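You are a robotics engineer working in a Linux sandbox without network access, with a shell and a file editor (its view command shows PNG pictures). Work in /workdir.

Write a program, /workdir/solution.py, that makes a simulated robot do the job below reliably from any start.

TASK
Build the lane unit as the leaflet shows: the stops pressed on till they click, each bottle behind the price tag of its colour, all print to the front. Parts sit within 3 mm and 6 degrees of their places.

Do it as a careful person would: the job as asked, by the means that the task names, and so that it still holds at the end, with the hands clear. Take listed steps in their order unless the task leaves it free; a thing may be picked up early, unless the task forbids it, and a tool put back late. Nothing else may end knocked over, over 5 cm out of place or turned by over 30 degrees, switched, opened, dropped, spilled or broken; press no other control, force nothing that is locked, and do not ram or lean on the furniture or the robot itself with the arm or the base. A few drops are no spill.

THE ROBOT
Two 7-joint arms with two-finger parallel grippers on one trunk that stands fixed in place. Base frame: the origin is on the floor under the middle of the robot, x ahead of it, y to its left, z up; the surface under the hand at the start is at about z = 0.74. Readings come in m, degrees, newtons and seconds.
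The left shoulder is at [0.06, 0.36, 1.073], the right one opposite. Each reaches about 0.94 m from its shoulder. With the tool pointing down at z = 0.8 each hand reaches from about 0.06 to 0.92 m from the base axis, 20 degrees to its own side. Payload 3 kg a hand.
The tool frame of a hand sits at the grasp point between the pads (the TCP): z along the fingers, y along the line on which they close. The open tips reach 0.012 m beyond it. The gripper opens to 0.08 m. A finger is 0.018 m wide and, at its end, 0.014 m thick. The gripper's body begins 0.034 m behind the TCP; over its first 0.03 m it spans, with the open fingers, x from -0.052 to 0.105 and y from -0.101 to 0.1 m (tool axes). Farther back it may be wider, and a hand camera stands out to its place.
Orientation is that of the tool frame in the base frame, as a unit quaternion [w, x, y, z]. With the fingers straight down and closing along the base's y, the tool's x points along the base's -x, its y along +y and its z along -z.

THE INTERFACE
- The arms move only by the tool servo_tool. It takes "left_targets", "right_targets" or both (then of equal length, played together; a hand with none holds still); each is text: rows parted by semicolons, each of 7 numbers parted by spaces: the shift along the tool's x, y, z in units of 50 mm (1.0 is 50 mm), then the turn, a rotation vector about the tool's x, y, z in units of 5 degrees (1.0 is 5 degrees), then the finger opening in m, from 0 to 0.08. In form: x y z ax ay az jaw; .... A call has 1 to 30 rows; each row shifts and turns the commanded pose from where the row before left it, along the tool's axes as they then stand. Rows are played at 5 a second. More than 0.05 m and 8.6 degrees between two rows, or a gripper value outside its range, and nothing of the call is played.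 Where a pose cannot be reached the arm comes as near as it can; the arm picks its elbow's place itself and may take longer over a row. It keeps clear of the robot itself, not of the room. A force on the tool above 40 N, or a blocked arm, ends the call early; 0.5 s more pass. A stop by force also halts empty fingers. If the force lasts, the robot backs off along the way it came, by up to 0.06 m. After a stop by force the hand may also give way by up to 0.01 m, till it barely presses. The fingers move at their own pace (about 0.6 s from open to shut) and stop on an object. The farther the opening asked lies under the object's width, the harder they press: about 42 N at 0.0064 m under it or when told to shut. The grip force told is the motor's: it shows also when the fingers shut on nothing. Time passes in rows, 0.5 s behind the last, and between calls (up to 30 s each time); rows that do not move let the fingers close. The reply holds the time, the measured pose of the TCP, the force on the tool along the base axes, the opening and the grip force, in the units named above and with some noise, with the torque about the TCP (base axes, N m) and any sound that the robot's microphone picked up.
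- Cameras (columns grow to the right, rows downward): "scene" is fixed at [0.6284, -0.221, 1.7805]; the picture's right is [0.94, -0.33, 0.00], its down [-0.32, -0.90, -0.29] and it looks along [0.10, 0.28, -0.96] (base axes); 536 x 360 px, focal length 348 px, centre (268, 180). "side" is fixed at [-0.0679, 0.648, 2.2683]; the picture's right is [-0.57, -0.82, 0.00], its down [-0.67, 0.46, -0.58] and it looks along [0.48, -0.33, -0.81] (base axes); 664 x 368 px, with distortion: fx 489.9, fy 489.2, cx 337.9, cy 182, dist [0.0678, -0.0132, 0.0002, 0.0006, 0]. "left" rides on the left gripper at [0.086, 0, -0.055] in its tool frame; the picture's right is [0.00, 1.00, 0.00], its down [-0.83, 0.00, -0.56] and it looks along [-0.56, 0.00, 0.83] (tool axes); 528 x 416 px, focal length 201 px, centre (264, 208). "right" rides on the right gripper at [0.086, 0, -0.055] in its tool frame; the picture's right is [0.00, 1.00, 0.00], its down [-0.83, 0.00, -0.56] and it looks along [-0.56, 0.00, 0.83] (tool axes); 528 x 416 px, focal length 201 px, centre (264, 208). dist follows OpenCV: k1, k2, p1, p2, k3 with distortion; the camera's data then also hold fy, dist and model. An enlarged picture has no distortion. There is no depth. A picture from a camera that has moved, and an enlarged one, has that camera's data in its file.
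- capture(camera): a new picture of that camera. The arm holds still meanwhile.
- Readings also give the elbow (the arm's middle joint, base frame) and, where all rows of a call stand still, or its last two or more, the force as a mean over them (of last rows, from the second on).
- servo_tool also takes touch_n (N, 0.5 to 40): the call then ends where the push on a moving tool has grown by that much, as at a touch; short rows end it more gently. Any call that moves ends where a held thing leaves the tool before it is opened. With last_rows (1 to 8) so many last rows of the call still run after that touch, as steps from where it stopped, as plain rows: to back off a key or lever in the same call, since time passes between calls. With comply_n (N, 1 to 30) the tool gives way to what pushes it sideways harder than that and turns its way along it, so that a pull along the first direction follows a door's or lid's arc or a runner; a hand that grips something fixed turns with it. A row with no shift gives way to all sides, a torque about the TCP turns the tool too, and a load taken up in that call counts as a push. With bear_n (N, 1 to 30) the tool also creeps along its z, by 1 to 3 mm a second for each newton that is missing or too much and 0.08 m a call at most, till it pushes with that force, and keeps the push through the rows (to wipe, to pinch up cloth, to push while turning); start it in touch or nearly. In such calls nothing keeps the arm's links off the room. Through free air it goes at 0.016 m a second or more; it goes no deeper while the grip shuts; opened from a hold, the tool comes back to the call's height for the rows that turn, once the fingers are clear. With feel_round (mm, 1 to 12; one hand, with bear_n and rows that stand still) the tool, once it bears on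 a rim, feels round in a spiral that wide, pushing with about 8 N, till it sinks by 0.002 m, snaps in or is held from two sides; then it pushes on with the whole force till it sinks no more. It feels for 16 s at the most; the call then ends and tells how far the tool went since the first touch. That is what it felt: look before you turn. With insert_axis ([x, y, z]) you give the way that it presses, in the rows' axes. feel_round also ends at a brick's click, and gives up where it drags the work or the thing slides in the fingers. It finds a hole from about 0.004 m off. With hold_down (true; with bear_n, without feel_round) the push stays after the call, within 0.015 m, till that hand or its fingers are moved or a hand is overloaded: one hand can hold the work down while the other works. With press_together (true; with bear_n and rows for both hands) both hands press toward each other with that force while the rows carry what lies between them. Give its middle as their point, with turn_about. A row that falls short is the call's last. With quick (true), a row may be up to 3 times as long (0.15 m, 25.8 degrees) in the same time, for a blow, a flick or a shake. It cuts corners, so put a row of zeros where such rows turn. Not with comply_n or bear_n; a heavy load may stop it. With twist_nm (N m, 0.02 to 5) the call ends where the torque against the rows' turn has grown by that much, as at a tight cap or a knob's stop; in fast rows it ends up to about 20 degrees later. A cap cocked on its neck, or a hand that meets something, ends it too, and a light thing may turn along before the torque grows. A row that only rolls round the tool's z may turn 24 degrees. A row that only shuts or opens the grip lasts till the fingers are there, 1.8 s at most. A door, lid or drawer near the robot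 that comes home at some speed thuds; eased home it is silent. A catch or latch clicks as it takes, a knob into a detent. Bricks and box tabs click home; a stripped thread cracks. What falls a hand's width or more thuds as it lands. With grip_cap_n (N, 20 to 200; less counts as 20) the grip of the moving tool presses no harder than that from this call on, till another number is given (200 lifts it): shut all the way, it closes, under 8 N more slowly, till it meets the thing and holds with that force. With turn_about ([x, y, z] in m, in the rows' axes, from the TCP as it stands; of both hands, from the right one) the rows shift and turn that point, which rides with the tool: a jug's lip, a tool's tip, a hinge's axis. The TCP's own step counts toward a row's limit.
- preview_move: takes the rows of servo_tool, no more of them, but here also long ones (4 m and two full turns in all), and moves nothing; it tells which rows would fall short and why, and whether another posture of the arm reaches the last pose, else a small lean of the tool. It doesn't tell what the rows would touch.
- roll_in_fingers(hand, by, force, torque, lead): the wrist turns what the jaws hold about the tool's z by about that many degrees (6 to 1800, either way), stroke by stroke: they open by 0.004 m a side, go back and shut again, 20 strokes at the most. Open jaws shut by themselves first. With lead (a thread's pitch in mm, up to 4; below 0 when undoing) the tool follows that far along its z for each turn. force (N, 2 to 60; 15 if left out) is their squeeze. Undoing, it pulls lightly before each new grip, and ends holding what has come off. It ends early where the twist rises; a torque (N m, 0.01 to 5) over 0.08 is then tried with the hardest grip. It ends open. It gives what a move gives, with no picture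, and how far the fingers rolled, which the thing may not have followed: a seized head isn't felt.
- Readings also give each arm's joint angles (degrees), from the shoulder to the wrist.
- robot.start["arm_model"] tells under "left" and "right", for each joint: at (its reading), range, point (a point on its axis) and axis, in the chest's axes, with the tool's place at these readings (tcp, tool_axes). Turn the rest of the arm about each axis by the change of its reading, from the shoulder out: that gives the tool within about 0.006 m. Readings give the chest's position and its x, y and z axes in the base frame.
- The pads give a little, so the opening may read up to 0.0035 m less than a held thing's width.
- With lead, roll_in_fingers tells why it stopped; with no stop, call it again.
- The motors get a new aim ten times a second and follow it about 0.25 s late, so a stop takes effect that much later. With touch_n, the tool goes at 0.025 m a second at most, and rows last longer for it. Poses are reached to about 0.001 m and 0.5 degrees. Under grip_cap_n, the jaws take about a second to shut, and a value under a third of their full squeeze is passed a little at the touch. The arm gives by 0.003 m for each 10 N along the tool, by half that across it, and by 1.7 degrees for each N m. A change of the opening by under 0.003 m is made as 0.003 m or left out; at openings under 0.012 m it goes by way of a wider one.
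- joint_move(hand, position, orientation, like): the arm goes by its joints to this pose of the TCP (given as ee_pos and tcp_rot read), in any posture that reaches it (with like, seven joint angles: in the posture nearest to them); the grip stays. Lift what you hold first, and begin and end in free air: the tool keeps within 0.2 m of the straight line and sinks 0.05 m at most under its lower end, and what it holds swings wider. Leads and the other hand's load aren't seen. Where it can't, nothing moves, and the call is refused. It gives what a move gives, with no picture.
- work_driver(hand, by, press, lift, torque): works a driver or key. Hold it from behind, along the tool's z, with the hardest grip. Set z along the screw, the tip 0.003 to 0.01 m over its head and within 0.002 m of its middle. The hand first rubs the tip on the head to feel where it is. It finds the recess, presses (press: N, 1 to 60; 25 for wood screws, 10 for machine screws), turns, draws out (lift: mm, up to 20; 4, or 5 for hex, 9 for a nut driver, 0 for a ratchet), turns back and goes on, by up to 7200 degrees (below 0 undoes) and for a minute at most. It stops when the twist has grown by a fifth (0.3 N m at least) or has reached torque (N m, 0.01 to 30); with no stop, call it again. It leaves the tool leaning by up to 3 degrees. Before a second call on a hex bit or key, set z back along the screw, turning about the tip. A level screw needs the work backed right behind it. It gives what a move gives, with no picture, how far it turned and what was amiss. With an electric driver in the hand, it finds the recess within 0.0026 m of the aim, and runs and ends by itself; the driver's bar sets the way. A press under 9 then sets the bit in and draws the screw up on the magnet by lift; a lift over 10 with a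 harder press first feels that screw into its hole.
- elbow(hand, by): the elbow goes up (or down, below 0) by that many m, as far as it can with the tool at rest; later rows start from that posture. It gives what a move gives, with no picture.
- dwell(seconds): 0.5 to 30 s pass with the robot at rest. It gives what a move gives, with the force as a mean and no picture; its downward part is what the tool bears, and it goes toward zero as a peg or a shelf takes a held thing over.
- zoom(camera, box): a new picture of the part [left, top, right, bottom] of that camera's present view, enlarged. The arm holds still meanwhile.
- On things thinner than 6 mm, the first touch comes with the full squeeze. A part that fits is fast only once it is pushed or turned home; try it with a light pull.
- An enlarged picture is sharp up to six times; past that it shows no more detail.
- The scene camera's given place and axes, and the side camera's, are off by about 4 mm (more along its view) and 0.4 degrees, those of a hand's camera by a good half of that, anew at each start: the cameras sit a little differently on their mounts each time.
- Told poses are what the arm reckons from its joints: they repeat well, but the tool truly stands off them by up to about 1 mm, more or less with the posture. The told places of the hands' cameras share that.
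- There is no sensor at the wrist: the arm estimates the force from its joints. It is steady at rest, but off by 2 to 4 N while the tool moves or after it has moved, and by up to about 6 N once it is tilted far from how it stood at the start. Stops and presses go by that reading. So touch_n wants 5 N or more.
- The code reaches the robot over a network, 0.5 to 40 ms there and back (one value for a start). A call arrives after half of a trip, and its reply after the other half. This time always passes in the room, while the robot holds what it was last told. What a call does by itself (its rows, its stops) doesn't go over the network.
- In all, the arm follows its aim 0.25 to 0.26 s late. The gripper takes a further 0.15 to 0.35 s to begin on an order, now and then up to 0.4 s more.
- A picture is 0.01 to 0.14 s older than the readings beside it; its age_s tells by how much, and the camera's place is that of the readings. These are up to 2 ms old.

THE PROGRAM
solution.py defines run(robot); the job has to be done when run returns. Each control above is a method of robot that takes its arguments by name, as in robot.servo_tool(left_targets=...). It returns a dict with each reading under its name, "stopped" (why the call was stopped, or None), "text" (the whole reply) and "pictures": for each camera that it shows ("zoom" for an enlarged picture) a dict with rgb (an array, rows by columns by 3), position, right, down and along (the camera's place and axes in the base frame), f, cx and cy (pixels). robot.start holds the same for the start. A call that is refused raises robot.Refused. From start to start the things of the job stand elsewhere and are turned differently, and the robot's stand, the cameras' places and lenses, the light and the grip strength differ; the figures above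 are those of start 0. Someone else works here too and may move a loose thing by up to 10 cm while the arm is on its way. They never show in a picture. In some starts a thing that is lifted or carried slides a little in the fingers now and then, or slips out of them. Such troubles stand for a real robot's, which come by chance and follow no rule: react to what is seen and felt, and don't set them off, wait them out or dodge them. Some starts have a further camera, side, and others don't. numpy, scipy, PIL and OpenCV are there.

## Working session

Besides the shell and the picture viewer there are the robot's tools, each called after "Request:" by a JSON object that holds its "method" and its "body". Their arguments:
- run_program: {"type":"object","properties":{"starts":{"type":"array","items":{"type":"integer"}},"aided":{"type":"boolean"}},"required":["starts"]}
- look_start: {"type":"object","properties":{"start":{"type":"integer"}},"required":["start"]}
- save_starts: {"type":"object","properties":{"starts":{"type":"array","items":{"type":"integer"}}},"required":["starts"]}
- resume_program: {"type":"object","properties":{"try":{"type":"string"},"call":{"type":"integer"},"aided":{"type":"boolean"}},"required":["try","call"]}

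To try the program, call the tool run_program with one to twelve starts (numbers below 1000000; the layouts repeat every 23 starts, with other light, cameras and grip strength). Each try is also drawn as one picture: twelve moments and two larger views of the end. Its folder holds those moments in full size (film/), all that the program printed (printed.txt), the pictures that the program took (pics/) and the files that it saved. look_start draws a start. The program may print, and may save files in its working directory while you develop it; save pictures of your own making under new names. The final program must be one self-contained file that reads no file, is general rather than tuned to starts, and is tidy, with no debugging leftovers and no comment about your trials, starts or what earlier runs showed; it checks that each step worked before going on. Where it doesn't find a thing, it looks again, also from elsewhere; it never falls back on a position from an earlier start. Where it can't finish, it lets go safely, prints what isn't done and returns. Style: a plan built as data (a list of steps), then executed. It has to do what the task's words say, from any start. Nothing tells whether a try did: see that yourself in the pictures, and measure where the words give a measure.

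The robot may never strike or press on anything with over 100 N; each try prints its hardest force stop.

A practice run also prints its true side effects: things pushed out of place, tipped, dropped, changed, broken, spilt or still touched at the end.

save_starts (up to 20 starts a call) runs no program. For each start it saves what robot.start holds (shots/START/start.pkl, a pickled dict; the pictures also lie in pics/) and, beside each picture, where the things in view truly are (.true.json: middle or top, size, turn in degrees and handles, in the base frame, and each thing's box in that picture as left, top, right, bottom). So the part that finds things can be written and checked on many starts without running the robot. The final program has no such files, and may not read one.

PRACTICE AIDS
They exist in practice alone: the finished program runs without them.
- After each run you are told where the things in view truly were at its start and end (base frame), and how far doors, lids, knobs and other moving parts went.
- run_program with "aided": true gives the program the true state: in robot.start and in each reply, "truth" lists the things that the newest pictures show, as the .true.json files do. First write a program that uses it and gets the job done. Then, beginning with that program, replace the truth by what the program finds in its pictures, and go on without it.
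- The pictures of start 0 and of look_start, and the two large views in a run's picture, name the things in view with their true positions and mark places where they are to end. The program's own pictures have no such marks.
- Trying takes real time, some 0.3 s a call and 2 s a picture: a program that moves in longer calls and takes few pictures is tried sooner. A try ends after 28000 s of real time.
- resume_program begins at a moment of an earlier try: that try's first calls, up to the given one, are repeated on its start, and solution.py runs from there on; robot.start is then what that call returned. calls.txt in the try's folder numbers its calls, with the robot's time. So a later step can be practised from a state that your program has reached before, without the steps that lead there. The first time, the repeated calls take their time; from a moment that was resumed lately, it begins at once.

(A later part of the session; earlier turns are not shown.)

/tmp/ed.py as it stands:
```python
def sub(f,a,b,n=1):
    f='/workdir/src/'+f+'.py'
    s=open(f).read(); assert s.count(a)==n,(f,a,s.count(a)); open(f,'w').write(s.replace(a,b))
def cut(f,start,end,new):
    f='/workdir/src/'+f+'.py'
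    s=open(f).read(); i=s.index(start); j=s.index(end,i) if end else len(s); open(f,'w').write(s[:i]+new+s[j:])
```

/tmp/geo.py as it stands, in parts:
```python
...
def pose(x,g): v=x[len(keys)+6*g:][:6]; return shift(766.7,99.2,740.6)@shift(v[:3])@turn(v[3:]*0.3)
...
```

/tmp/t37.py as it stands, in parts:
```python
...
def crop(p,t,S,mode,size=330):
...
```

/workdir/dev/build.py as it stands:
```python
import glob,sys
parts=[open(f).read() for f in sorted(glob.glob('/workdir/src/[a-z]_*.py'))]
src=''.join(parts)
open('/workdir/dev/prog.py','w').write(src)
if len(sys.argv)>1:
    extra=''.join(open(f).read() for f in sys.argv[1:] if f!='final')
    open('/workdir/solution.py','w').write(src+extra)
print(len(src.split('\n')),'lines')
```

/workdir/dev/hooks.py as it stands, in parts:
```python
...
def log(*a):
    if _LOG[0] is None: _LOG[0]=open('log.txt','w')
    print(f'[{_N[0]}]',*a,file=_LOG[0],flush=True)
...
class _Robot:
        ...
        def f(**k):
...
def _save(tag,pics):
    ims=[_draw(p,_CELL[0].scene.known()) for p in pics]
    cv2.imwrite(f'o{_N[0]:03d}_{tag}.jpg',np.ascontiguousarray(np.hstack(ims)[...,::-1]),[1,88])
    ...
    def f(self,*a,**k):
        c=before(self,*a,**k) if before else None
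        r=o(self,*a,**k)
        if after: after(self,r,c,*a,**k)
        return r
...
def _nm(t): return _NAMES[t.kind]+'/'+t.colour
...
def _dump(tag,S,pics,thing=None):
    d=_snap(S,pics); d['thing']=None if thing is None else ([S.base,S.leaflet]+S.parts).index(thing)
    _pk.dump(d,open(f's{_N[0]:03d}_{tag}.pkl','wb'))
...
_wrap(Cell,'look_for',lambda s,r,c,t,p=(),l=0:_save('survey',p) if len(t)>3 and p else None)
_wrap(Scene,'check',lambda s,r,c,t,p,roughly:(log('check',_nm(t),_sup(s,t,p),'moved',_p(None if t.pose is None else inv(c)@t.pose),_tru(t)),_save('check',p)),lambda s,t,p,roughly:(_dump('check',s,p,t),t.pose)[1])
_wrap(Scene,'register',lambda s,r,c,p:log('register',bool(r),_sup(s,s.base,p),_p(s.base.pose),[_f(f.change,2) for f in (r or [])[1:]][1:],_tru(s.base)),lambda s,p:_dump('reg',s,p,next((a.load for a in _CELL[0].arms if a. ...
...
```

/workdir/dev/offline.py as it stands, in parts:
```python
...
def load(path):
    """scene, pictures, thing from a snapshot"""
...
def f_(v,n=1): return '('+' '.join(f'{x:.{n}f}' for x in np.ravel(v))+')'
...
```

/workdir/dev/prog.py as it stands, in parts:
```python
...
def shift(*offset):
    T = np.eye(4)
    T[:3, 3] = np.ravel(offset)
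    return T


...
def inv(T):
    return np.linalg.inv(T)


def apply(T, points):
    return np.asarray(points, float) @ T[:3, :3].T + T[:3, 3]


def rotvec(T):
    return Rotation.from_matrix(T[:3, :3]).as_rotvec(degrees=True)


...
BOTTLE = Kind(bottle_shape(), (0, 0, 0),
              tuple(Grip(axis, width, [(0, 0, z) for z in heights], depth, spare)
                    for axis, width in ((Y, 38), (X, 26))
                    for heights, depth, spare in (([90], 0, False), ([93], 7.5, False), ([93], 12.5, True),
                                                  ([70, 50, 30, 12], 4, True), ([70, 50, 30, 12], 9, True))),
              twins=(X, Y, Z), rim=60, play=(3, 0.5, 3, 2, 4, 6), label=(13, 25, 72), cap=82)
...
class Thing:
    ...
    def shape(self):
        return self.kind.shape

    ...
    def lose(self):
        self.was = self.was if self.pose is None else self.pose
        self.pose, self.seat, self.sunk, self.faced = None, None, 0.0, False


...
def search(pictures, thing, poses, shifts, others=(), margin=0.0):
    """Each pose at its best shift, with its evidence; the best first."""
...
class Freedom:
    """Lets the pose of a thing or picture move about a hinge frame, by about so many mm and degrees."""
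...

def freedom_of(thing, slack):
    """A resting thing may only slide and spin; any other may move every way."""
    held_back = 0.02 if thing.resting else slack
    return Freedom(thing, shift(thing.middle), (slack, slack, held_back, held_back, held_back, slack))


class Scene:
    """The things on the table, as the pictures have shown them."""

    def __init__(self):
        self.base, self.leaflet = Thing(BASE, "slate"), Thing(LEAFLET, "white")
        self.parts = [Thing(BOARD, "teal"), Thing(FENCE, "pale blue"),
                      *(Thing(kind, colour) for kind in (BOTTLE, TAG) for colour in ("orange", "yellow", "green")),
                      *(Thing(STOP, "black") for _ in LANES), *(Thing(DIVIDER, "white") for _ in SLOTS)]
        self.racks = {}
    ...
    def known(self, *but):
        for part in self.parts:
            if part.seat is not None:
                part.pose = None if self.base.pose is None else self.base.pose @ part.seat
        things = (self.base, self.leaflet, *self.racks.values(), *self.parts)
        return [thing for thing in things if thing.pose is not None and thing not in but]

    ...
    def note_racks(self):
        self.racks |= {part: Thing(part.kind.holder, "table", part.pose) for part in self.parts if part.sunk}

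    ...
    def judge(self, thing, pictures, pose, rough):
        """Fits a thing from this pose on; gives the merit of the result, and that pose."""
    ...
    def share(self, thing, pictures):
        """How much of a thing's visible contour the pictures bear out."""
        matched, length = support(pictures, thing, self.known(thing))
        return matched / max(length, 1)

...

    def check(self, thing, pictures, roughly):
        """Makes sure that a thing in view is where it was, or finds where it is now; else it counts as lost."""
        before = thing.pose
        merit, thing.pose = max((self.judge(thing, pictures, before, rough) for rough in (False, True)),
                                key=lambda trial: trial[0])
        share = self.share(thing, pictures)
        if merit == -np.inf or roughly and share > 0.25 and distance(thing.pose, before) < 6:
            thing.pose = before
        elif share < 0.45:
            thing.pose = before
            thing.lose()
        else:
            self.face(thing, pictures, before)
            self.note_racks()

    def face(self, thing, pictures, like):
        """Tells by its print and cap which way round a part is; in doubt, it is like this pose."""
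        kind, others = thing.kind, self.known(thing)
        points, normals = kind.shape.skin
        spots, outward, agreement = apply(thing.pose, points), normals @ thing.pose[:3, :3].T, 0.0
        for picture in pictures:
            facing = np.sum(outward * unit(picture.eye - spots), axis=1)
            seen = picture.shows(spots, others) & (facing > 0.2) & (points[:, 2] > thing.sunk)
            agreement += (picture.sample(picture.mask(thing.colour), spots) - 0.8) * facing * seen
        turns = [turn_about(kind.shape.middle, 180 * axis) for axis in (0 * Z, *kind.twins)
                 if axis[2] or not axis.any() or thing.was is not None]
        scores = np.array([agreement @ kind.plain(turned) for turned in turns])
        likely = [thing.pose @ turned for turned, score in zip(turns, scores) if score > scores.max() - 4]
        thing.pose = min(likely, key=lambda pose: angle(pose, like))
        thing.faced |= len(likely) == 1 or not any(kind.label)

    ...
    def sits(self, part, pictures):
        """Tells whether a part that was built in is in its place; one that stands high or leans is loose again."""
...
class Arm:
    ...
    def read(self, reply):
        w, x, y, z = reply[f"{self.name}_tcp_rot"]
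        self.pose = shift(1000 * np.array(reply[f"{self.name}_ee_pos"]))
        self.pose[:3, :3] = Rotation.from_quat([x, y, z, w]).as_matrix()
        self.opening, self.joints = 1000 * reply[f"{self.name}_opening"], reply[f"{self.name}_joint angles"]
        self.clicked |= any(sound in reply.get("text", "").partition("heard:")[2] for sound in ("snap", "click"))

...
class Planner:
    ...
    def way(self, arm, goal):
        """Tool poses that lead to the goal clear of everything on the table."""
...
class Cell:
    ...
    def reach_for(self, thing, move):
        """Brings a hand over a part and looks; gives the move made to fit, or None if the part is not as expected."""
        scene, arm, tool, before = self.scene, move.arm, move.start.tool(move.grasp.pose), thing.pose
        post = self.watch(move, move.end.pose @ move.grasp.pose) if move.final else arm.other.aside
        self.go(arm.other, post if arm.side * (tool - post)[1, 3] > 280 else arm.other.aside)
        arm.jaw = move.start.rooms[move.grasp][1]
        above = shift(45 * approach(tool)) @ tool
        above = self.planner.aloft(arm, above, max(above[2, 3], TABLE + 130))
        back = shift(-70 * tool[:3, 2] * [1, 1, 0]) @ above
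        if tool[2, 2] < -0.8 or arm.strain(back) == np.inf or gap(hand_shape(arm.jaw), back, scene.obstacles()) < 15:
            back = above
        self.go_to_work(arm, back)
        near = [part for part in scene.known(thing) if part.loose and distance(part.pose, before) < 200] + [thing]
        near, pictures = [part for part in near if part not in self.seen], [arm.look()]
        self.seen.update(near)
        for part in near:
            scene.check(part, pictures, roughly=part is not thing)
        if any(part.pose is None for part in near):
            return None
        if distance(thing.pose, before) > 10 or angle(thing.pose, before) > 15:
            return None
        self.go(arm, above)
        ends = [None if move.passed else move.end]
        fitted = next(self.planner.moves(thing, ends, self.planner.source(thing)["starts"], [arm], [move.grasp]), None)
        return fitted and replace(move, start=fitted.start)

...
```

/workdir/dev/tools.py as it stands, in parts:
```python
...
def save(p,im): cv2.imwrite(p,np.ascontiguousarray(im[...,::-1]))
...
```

View /tmp/m.png

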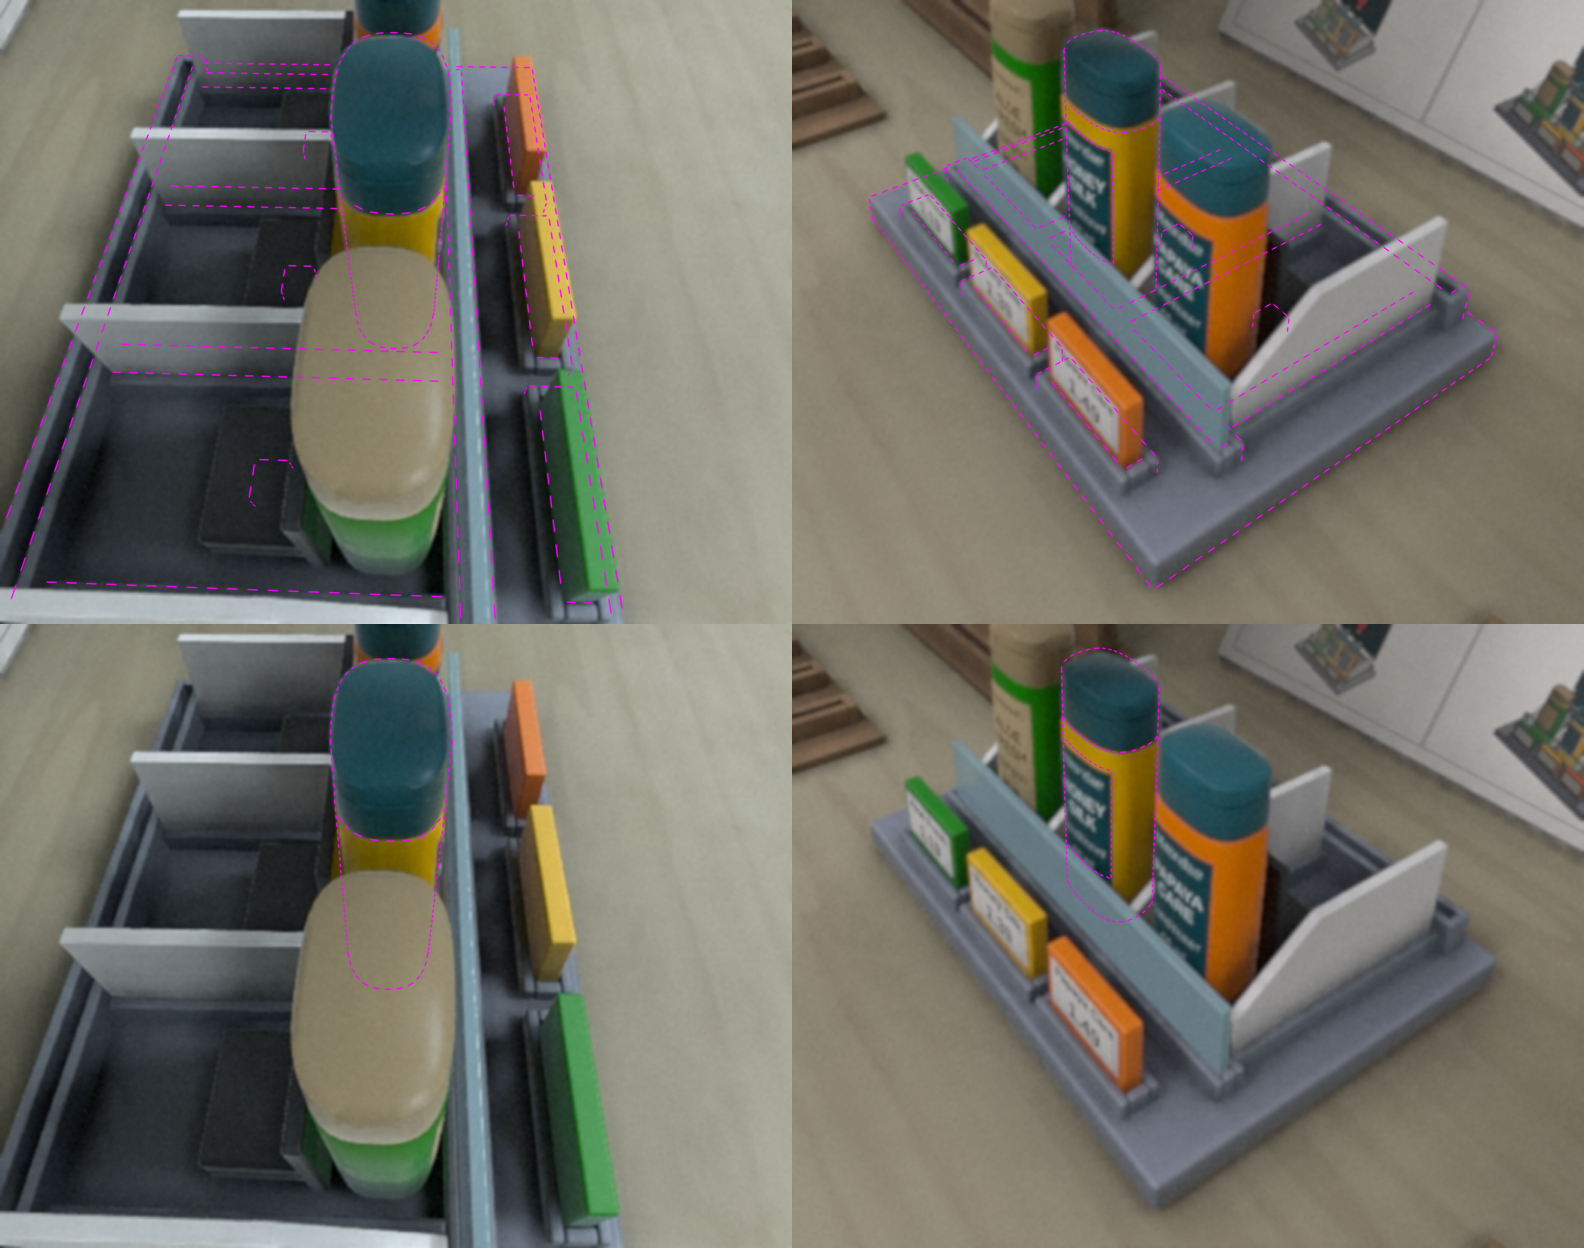

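```bash
cd /workdir && cat > /tmp/t45.py <<'EOF'
import sys; sys.path.insert(0,'/workdir/dev')
from offline import *
import glob,re
from multiprocessing import Pool
def one(f):
    S,pics,t=load(f); S.known(); place=S.base.pose@t.seat
    r=S.sits(t,pics)
    return f[14:],r,(np.r_[apply(t.pose-place,t.shape.middle),rotvec(inv(place)@t.pose)] if t.pose is not None else np.full(6,99.))
if __name__=='__main__':
    F=[f for k in (2,3,4) for f in glob.glob(f'/workdir/runs/02[78]*/s*_sits{k}.pkl')]
    R=Pool(2).map(one,F,4); A=np.array([r[2] for r in R]); print(len(R),'mean',f_(A.mean(0),2),'std',f_(A.std(0),2),'max',f_(np.abs(A).max(0)))
    for r in R:
        if not r[1] or np.abs(r[2][1])>2.2: print(r[0],r[1],f_(r[2]))
EOF
OMP_NUM_THREADS=1 python3 /tmp/t45.py
cat > /tmp/e4.py <<'EOF'
exec(open('/tmp/ed.py').read())
g='g_cell'; d='d_scene'
cut(d,"def freedom_of(","class Scene",'''def freedom_of(thing, slack):
    """A resting thing may only slide and spin, and an upright bottle may not lean; any other may move every way."""
    rise = 0.02 if thing.resting else slack
    lean = 0.02 if thing.kind is BOTTLE and thing.pose[2, 2] > 0.9999 else rise
    return Freedom(thing, shift(thing.middle), (slack, slack, rise, lean, lean, slack))


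''')
cut(d,"    def check(","    def face(",'''    def glance(self, thing, pictures):
        """A thing in view that is not about where it was counts as lost."""
        before = thing.pose
        gone = self.judge(thing, pictures, before, False)[0] > -np.inf and self.share(thing, pictures) < 0.25
        thing.pose = before
        if gone:
            thing.lose()

    def check(self, thing, pictures):
        """Corrects the pose of a thing in view; one that shows badly counts as lost."""
        before = thing.pose
        merit, thing.pose = max((self.judge(thing, pictures, before, rough) for rough in (False, True)),
                                key=lambda trial: trial[0])
        if merit == -np.inf:
            thing.pose = before
        elif self.share(thing, pictures) < 0.45:
            thing.pose = before
            thing.lose()
        else:
            self.face(thing, pictures, before)
            self.note_racks()

''')
sub(g,"scene.check(part, pictures, roughly=part is not thing)","(scene.check if part is thing else scene.glance)(part, pictures)")
h='../dev/hooks'
sub(h,"lambda s,r,c,t,p,roughly:(log('check',","lambda s,r,c,t,p:(log('check',")
sub(h,"lambda s,t,p,roughly:(_dump('check',s,p,t),t.pose)[1])","lambda s,t,p:(_dump('check',s,p,t),t.pose)[1])\n_wrap(Scene,'glance',lambda s,r,c,t,p:t.pose is None and (log('glance LOST',_nm(t)),_save('glance',p)),lambda s,t,p:_dump('glance'+str(s.parts.index(t)),s,p,t))")
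EOF
python3 /tmp/e4.py && python3 dev/build.py && OMP_NUM_THREADS=1 python3 /tmp/t45.py
```

```text
136 mean (-0.52 -0.03 0.37 0.06 0.74 -0.68) std (0.76 0.91 0.43 0.77 0.73 1.09) max (2.0 3.5 1.4 3.2 2.6 4.3)
027_start52/s739_sits2.pkl True (-1.1 2.2 0.5 -0.6 1.3 -2.7)
028_start67/s544_sits2.pkl True (-0.5 -2.4 1.2 -3.2 -1.2 -0.5)
028_start71/s473_sits3.pkl True (1.2 -2.6 0.8 -2.6 -0.2 -1.5)
028_start54/s530_sits3.pkl False (1.1 3.5 1.3 2.6 -1.3 1.7)
027_start52/s595_sits4.pkl False (0.8 -1.4 0.5 -3.1 -2.1 -0.6)
2053 lines
136 mean (-0.35 -0.06 0.62 0.01 -0.01 -0.44) std (0.71 0.81 0.42 0.10 0.13 0.88) max (1.9 2.3 1.8 1.0 1.1 4.5)
027_start52/s739_sits2.pkl True (-0.8 2.3 0.9 -0.0 0.0 -1.6)
```

```bash
cd /workdir && sed -n '/^\[279\] register/,/^\[301\] register/p' runs/028_start66/log.txt | cut -c1-200; ls runs/028_start66/film; python3 -c "
from PIL import Image
im=Image.open('runs/028_start66/film.png'); print(im.size)
w,h=im.size
im.crop((0,int(h*0.55),w,h)).save('/tmp/m.png')"
```

```text
[279] register True sup 0.63 e 0.59 len 8.0 (765.9 98.9 740.1)(-0.1 0.0 -0.1) ['(0.22 -0.19 -1.01 -0.15 0.02 0.02)'] 
[279] in_hand tag/green sup 0.94 e 0.87 len 7.8 slid (-2.3 -0.0 1.6)(0.1 7.7 -0.0) on base (-68.1 54.8 32.1)(-0.3 7.6 0.2) 
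[280]     r t=372.5 2  (698.7 154.6 819.1) F (1.2 -2.5 -2.7) op 43.9 j (44 61 -6) 
[280] ROUTE tag/green right 11 (-3 0 28) w44 - -> lean33 r670 q(-36 39 68) final 0s
[282]     r t=373.7 3  (696.4 155.0 825.8) F (2.2 -1.4 -3.0) op 43.9 j (50 59 -13) 
[283]     r t=375.4 6 {'touch_n': 8} (695.8 155.4 800.3) F (1.6 0.7 -0.8) op 43.9 j (50 62 -13) 
[283]   felt False part on base (-67.2 56.4 32.2)(0.1 -0.2 0.0) from (-66.8 55.9 57.7)(0.0 0.2 -0.2)
[286] register True sup 0.64 e 0.64 len 9.1 (765.9 98.7 740.3)(-0.1 0.0 -0.1) ['(-0.26 -0.21 -0.49 -0.15 -0.00 0.02)'] 
[286] in_hand tag/green sup 0.94 e 0.88 len 7.9 slid (-0.6 0.0 0.4)(0.0 3.8 -0.1) on base (-67.9 55.7 32.1)(-0.1 3.6 0.1) 
[287]     r t=378.4 1  (695.3 155.3 800.0) F (1.1 -1.7 -0.7) op 43.9 j (53 63 -18) 
[288]     r t=379.3 2 {'touch_n': 8} (695.1 154.9 793.8) F (1.3 -2.1 -1.1) op 43.9 j (53 64 -18) 
[288]   felt False part on base (-67.4 56.1 25.5)(0.0 0.1 0.1) from (-67.1 56.5 31.7)(0.0 -0.1 0.1)
[289]     r t=380.1 1  (696.4 155.0 792.7) F (1.8 -2.4 -0.4) op 43.9 j (52 64 -18) 
[290]     r t=380.8 1  (695.4 154.9 793.7) F (2.0 -2.8 -1.5) op 43.9 j (53 64 -18) 
[291]     r t=382.0 4 {'touch_n': 6} (695.2 155.2 787.7) F (-0.1 -1.9 -1.5) op 43.9 j (53 64 -18) stopped in row 4 (right hand): TOUCH
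[291]   felt True part on base (-67.4 56.4 19.4)(0.1 0.2 0.0) from (-67.1 56.1 25.4)(0.1 0.1 -0.5)
[292]     r t=399.5 5 {'bear_n': 8, 'feel_round': 3} (693.8 150.6 781.6) F (12.4 -0.7 5.1) op 43.9 j (52 64 -18) the right tool went since the first touch: [-0.001, -0.0046, -0.0015]
[293]     r t=400.3 1  (694.3 151.0 781.6) F (3.6 -11.5 9.4) op 43.9 j (53 65 -18) 
[294]     r t=401.2 2 {'touch_n': 6} (694.3 150.8 781.6) F (1.0 -1.4 -2.1) op 43.9 j (53 64 -19) stopped in row 2 (right hand): TOUCH
[294]   felt True part on base (-68.3 51.8 13.3)(-0.5 0.2 1.6) from (-68.3 52.0 13.3)(-0.5 0.2 1.8)
[297] register True sup 0.57 e 0.56 len 8.0 (762.7 97.4 740.5)(-0.0 0.0 2.5) ['(-0.14 -0.12 -0.17 -0.18 -0.04 0.04)'] 
[297] in_hand tag/green sup 0.90 e 0.81 len 6.1 slid (1.4 -0.0 -2.7)(-0.1 2.6 0.4) on base (-66.6 56.3 14.4)(-0.2 2.7 -1.1) 
[298]     r t=407.6 1  (694.3 151.0 781.6) F (1.1 -1.0 -2.8) op 52.0 j (53 64 -19) 
[299]     r t=409.3 6  (693.9 151.3 851.4) F (-0.6 -1.8 -1.9) op 52.0 j (53 56 -18) 
[301] register True sup 0.62 e 0.58 len 10.5 (763.1 97.4 740.2)(-0.1 0.0 2.5) ['(-0.53 0.51 0.07 -0.14 0.01 0.00)'] 
00_0s.png
01_48s.png
02_81s.png
03_106s.png
04_136s.png
05_173s.png
06_242s.png
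07_299s.png
08_372s.png
09_473s.png
10_649s.png
11_733s.png
(1280, 1000)
```

View /tmp/m.png

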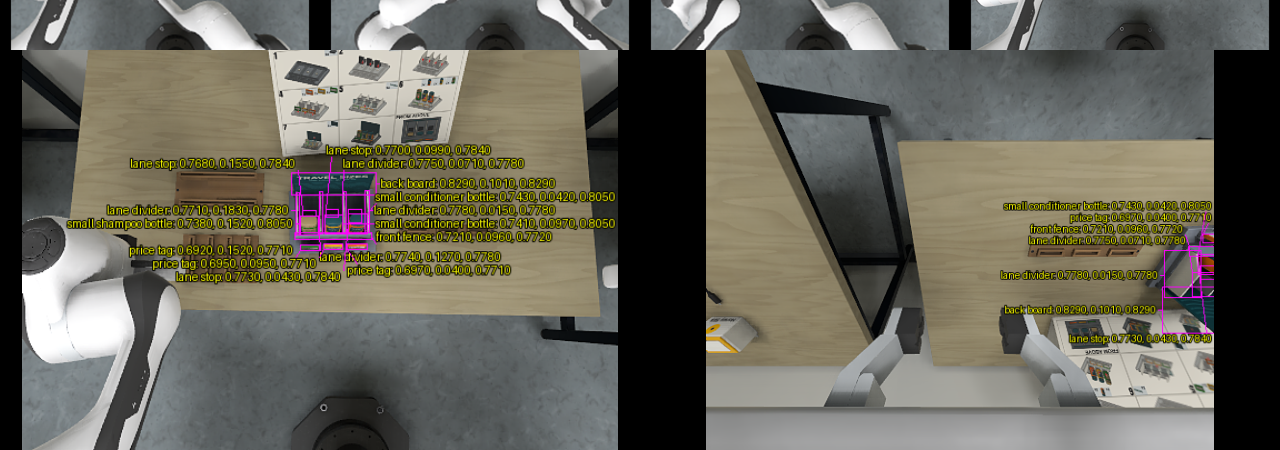

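```bash
cd /workdir && cat > /tmp/t46.py <<'EOF'
import glob,re,numpy as np
rows=[]
for f in sorted(glob.glob('/workdir/runs/02[78]*/log.txt')):
    L=open(f).read().split('\n'); step=''
    for i,l in enumerate(L):
        if '=====' in l: step=l.split()[-2]
        if 'feel_round' in l:
            b=re.search(r'base \((.*?)\)\((.*?)\)',L[i-1]); t0=float(re.search(r't=(\S+)',L[i-2])[1]); t1=float(re.search(r't=(\S+)',l)[1])
            a=next((re.search(r'base \((.*?)\)\((.*?)\)',x) for x in L[i+1:i+6] if 'felt' in x),None)
            sl=[re.search(r'slid (\(.*?\)\(.*?\))',x)[1] for x in L[i-30:i+12] if 'in_hand' in x]
            rows.append((step,f.split('/')[3][9:],b[1],round(t1-t0),l.split('touch:')[-1][:32] if 'touch:' in l else l[-40:],a and a[1],sl[-1] if sl else ''))
for r in sorted(rows): print(*r,sep=' | ')
EOF
python3 /tmp/t46.py
```

```text
divider | 41 | 13.2 -27.3 27.6 | 5 |  [-0.0004, -0.0003, 0.0] | stopp | 13.3 -27.7 14.2 | (-0.0 0.0 -0.2)(0.1 0.5 0.0)
divider | 41 | 13.3 84.1 28.0 | 4 |  [-0.0003, 0.0002, -0.0159] | st | 12.7 84.2 12.0 | (-0.6 0.0 -2.8)(-0.1 -0.5 -0.1)
divider | 52 | 13.7 -84.3 21.5 | 6 |  [0.0007, 0.0001, 0.0001] | stop | 13.5 -83.9 13.6 | (0.5 -0.0 -0.4)(0.0 0.4 0.0)
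divider | 53 | 13.1 -27.8 28.2 | 4 |  [-0.0002, 0.0005, -0.0143] | st | 13.0 -28.5 14.2 | (-0.3 0.0 -0.1)(-0.0 0.0 0.1)
divider | 53 | 13.7 84.3 28.5 | 4 |  [-0.0007, -0.0003, -0.0139] | s | 13.7 84.3 14.2 | (-0.0 0.1 -0.2)(0.1 0.3 -0.1)
divider | 54 | 13.3 -28.2 21.5 | 4 |  [-0.001, 0.0007, 0.0] | stopped | 13.4 -27.9 13.9 | (-0.1 0.0 -0.1)(0.0 0.4 -0.0)
divider | 54 | 13.4 -28.8 22.0 | 3 |  [-0.0008, 0.0004, -0.0082] | st | 13.5 -28.1 13.9 | (-0.2 -0.0 -0.2)(-0.1 0.5 0.1)
divider | 54 | 13.4 -84.3 28.2 | 4 |  [0.0006, 0.0008, -0.0135] | sto | 13.4 -84.0 13.7 | (-0.2 -0.0 -0.3)(0.0 -0.0 0.0)
divider | 55 | 13.3 -84.5 27.5 | 8 |  [-0.0009, -0.0014, -0.0001] | s | 12.9 -83.8 14.3 | (-0.3 -0.0 0.1)(-0.0 0.3 0.0)
divider | 55 | 13.3 84.2 27.7 | 18 |  [-0.0019, 0.0011, -0.0003] | 11.9 84.7 13.5 | (-0.2 -0.1 -0.5)(0.0 -0.2 -0.0)
divider | 55 | 13.5 -27.9 21.6 | 2 |  [-0.0006, -0.0004, -0.0073] | s | 13.7 -28.0 13.5 | (-0.5 0.0 -0.3)(0.0 0.4 -0.0)
divider | 56 | 13.1 -28.1 22.7 | 6 |  [0.0005, 0.0001, 0.0] | stopped | 14.0 -27.6 14.0 | (0.3 -0.1 -0.3)(0.3 0.3 0.1)
divider | 56 | 13.8 27.7 22.0 | 5 |  [-0.001, 0.0007, 0.0] | stopped | 13.4 27.9 14.1 | (-0.1 -0.1 -0.5)(0.3 0.4 0.1)
divider | 57 | 13.3 84.2 28.1 | 4 |  [0.0001, 0.0005, -0.0137] | sto | 13.6 83.8 14.6 | (-0.1 0.1 -0.2)(0.1 0.5 -0.1)
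divider | 60 | 12.9 -83.7 21.8 | 5 |  [-0.0008, 0.0007, -0.0001] | st | 13.5 -84.2 14.8 | (0.2 0.1 0.1)(-0.0 0.5 0.1)
divider | 63 | 13.5 -83.8 27.6 | 3 |  [0.0, 0.0003, -0.0139] | stoppe | 13.5 -83.9 13.2 | (-0.6 0.0 0.5)(-0.2 0.3 0.2)
divider | 64 | 13.4 84.3 27.3 | 5 |  [-0.0013, 0.0003, 0.0002] | sto | 13.0 84.1 14.3 | (0.0 -0.0 -0.4)(-0.1 -0.0 -0.0)
divider | 64 | 13.6 27.7 22.2 | 5 |  [-0.0009, 0.0002, 0.0001] | sto | 13.6 27.9 13.9 | (-0.1 0.0 -0.2)(-0.0 0.3 -0.1)
divider | 65 | 12.9 -83.9 21.4 | 5 |  [-0.0009, 0.0001, 0.0001] | sto | 13.3 -83.7 14.0 | (-0.5 -0.0 0.5)(-0.1 0.2 0.2)
divider | 65 | 13.4 -28.0 22.1 | 5 |  [-0.0006, 0.0005, 0.0] | stoppe | 13.4 -28.1 14.1 | (-0.1 0.0 -0.4)(-0.1 0.6 -0.0)
divider | 67 | 12.9 -29.0 28.0 | 18 |  [-0.0025, -0.0007, -0.0004] | 11.1 -29.1 13.4 | (-0.1 0.0 -0.9)(0.0 -0.1 -0.0)
divider | 67 | 13.8 84.0 28.5 | 4 |  [-0.0004, 0.0001, -0.0139] | st | 13.2 84.3 14.4 | (0.0 0.0 -0.3)(-0.1 0.2 -0.1)
divider | 68 | 13.3 83.8 21.1 | 18 |  [-0.0057, 0.0005, -0.0005] | 9.6 84.2 13.3 | (0.1 -0.0 -0.9)(0.2 -0.2 -0.1)
divider | 70 | 13.0 -27.8 22.5 | 5 |  [-0.0007, 0.0008, 0.0002] | sto | 13.5 -28.0 14.3 | (0.0 0.1 -0.6)(-0.1 0.2 0.0)
divider | 70 | 13.4 83.9 21.6 | 6 |  [-0.0009, 0.0005, -0.0001] | st | 13.0 84.0 14.5 | (-0.1 0.1 -0.2)(-0.1 0.0 -0.1)
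fence | 60 | -41.4 0.7 23.0 | 6 |  [-0.0021, 0.0003, 0.0] | stoppe | -41.4 -0.1 14.1 | (0.6 0.1 -0.2)(0.4 0.4 -0.2)
fence | 66 | -40.7 -0.0 22.4 | 7 |  [-0.0017, -0.0002, -0.0001] | s | -41.2 -0.2 13.9 | (-0.1 0.0 -0.1)(-0.0 -0.1 -0.1)
stop | 56 | 9.0 56.2 19.9 | 8 |  [-0.0012, 0.0005, 0.0] | stoppe | 8.5 55.9 16.0 | (-0.6 0.1 -0.9)(0.7 0.6 0.4)
stop | 70 | 9.4 0.5 20.1 | 17 |  [-0.0035, 0.0002, -0.0012] | 7.6 0.1 14.6 | (-0.5 -0.0 0.1)(-0.2 -0.4 0.3)
tag | 52 | -66.6 -55.8 19.1 | 18 |  [-0.0012, -0.0005, -0.0001] | -67.8 -56.8 13.5 | (-0.5 -0.0 0.2)(-0.1 1.3 0.1)
tag | 52 | -67.1 -0.0 19.8 | 8 |  [-0.0002, 0.0001, -0.0001] | st | -66.9 0.4 14.2 | (0.1 0.0 -0.2)(-0.5 -0.2 -0.2)
tag | 53 | -66.3 0.3 20.0 | 2 |  [-0.0006, -0.0005, -0.0064] | s | -66.9 0.1 13.6 | (0.5 0.1 -0.3)(-0.2 0.0 -0.4)
tag | 54 | -66.8 0.0 20.4 | 3 |  [-0.0004, -0.0002, -0.0062] | s | -67.2 -0.5 14.1 | (-0.5 0.1 -0.6)(-0.6 -0.8 -0.2)
tag | 54 | -67.2 -0.1 19.6 | 7 |  [-0.0005, -0.0007, 0.0001] | st | -67.6 -0.1 13.5 | (-1.8 0.0 1.2)(-0.9 5.1 -0.3)
tag | 56 | -66.9 0.4 19.3 | 5 |  [-0.0017, -0.001, 0.0001] | sto | -67.3 -0.1 13.7 | (0.1 0.2 -0.1)(-0.1 -0.6 -0.5)
tag | 59 | -67.2 56.6 20.4 | 2 |  [-0.0003, -0.0008, -0.0057] | s | -67.1 56.0 14.6 | (-2.0 -0.0 1.6)(-0.1 14.6 -0.2)
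tag | 60 | -67.2 -55.9 21.3 | 5 |  [-0.0021, -0.0006, -0.006] | st | -69.5 -56.4 15.1 | (-0.7 -0.0 0.4)(0.0 -1.7 0.0)
tag | 60 | -67.6 -56.1 21.3 | 5 |  [-0.0019, -0.0007, -0.0058] | s | -69.2 -56.7 15.5 | (-0.4 0.0 0.1)(0.0 -1.7 -0.1)
tag | 65 | -66.6 0.0 20.4 | 3 |  [-0.0006, 0.0007, -0.0061] | st | -66.9 0.7 14.2 | (0.4 -0.0 -0.0)(-0.2 0.5 0.3)
tag | 66 | -67.4 56.4 19.4 | 18 |  [-0.001, -0.0046, -0.0015] | -68.3 51.8 13.3 | (1.4 -0.0 -2.7)(-0.1 2.6 0.4)
tag | 67 | -66.7 -56.4 19.8 | 7 |  [-0.0003, -0.0015, 0.0001] | st | -66.5 -57.0 13.7 | (-0.5 0.0 0.2)(0.2 0.7 0.0)
tag | 68 | -67.1 0.5 20.0 | 8 |  [0.0007, -0.0005, 0.0] | stoppe | -66.7 0.2 14.2 | (0.3 -0.1 -0.2)(0.0 0.2 -0.1)
tag | 69 | -66.7 0.2 19.7 | 5 |  [-0.0017, 0.0001, 0.0001] | sto | -67.2 0.0 13.8 | (-0.0 -0.0 0.0)(0.3 0.6 0.0)
tag | 70 | -66.9 56.4 20.2 | 17 |  [-0.0005, 0.0009, -0.0002] | -67.2 57.0 14.4 | (-0.1 -0.0 -0.2)(0.1 1.0 -0.0)
tag | 71 | -66.8 -0.2 19.9 | 3 |  [-0.0009, -0.0003, -0.0063] | s | -67.2 -0.6 13.7 | (0.2 -0.0 -0.4)(0.2 -0.8 -0.3)
```

```bash
cd /workdir && python3 dev/build.py dev/hooks.py dev/drops.py
```

```text
2053 lines
```

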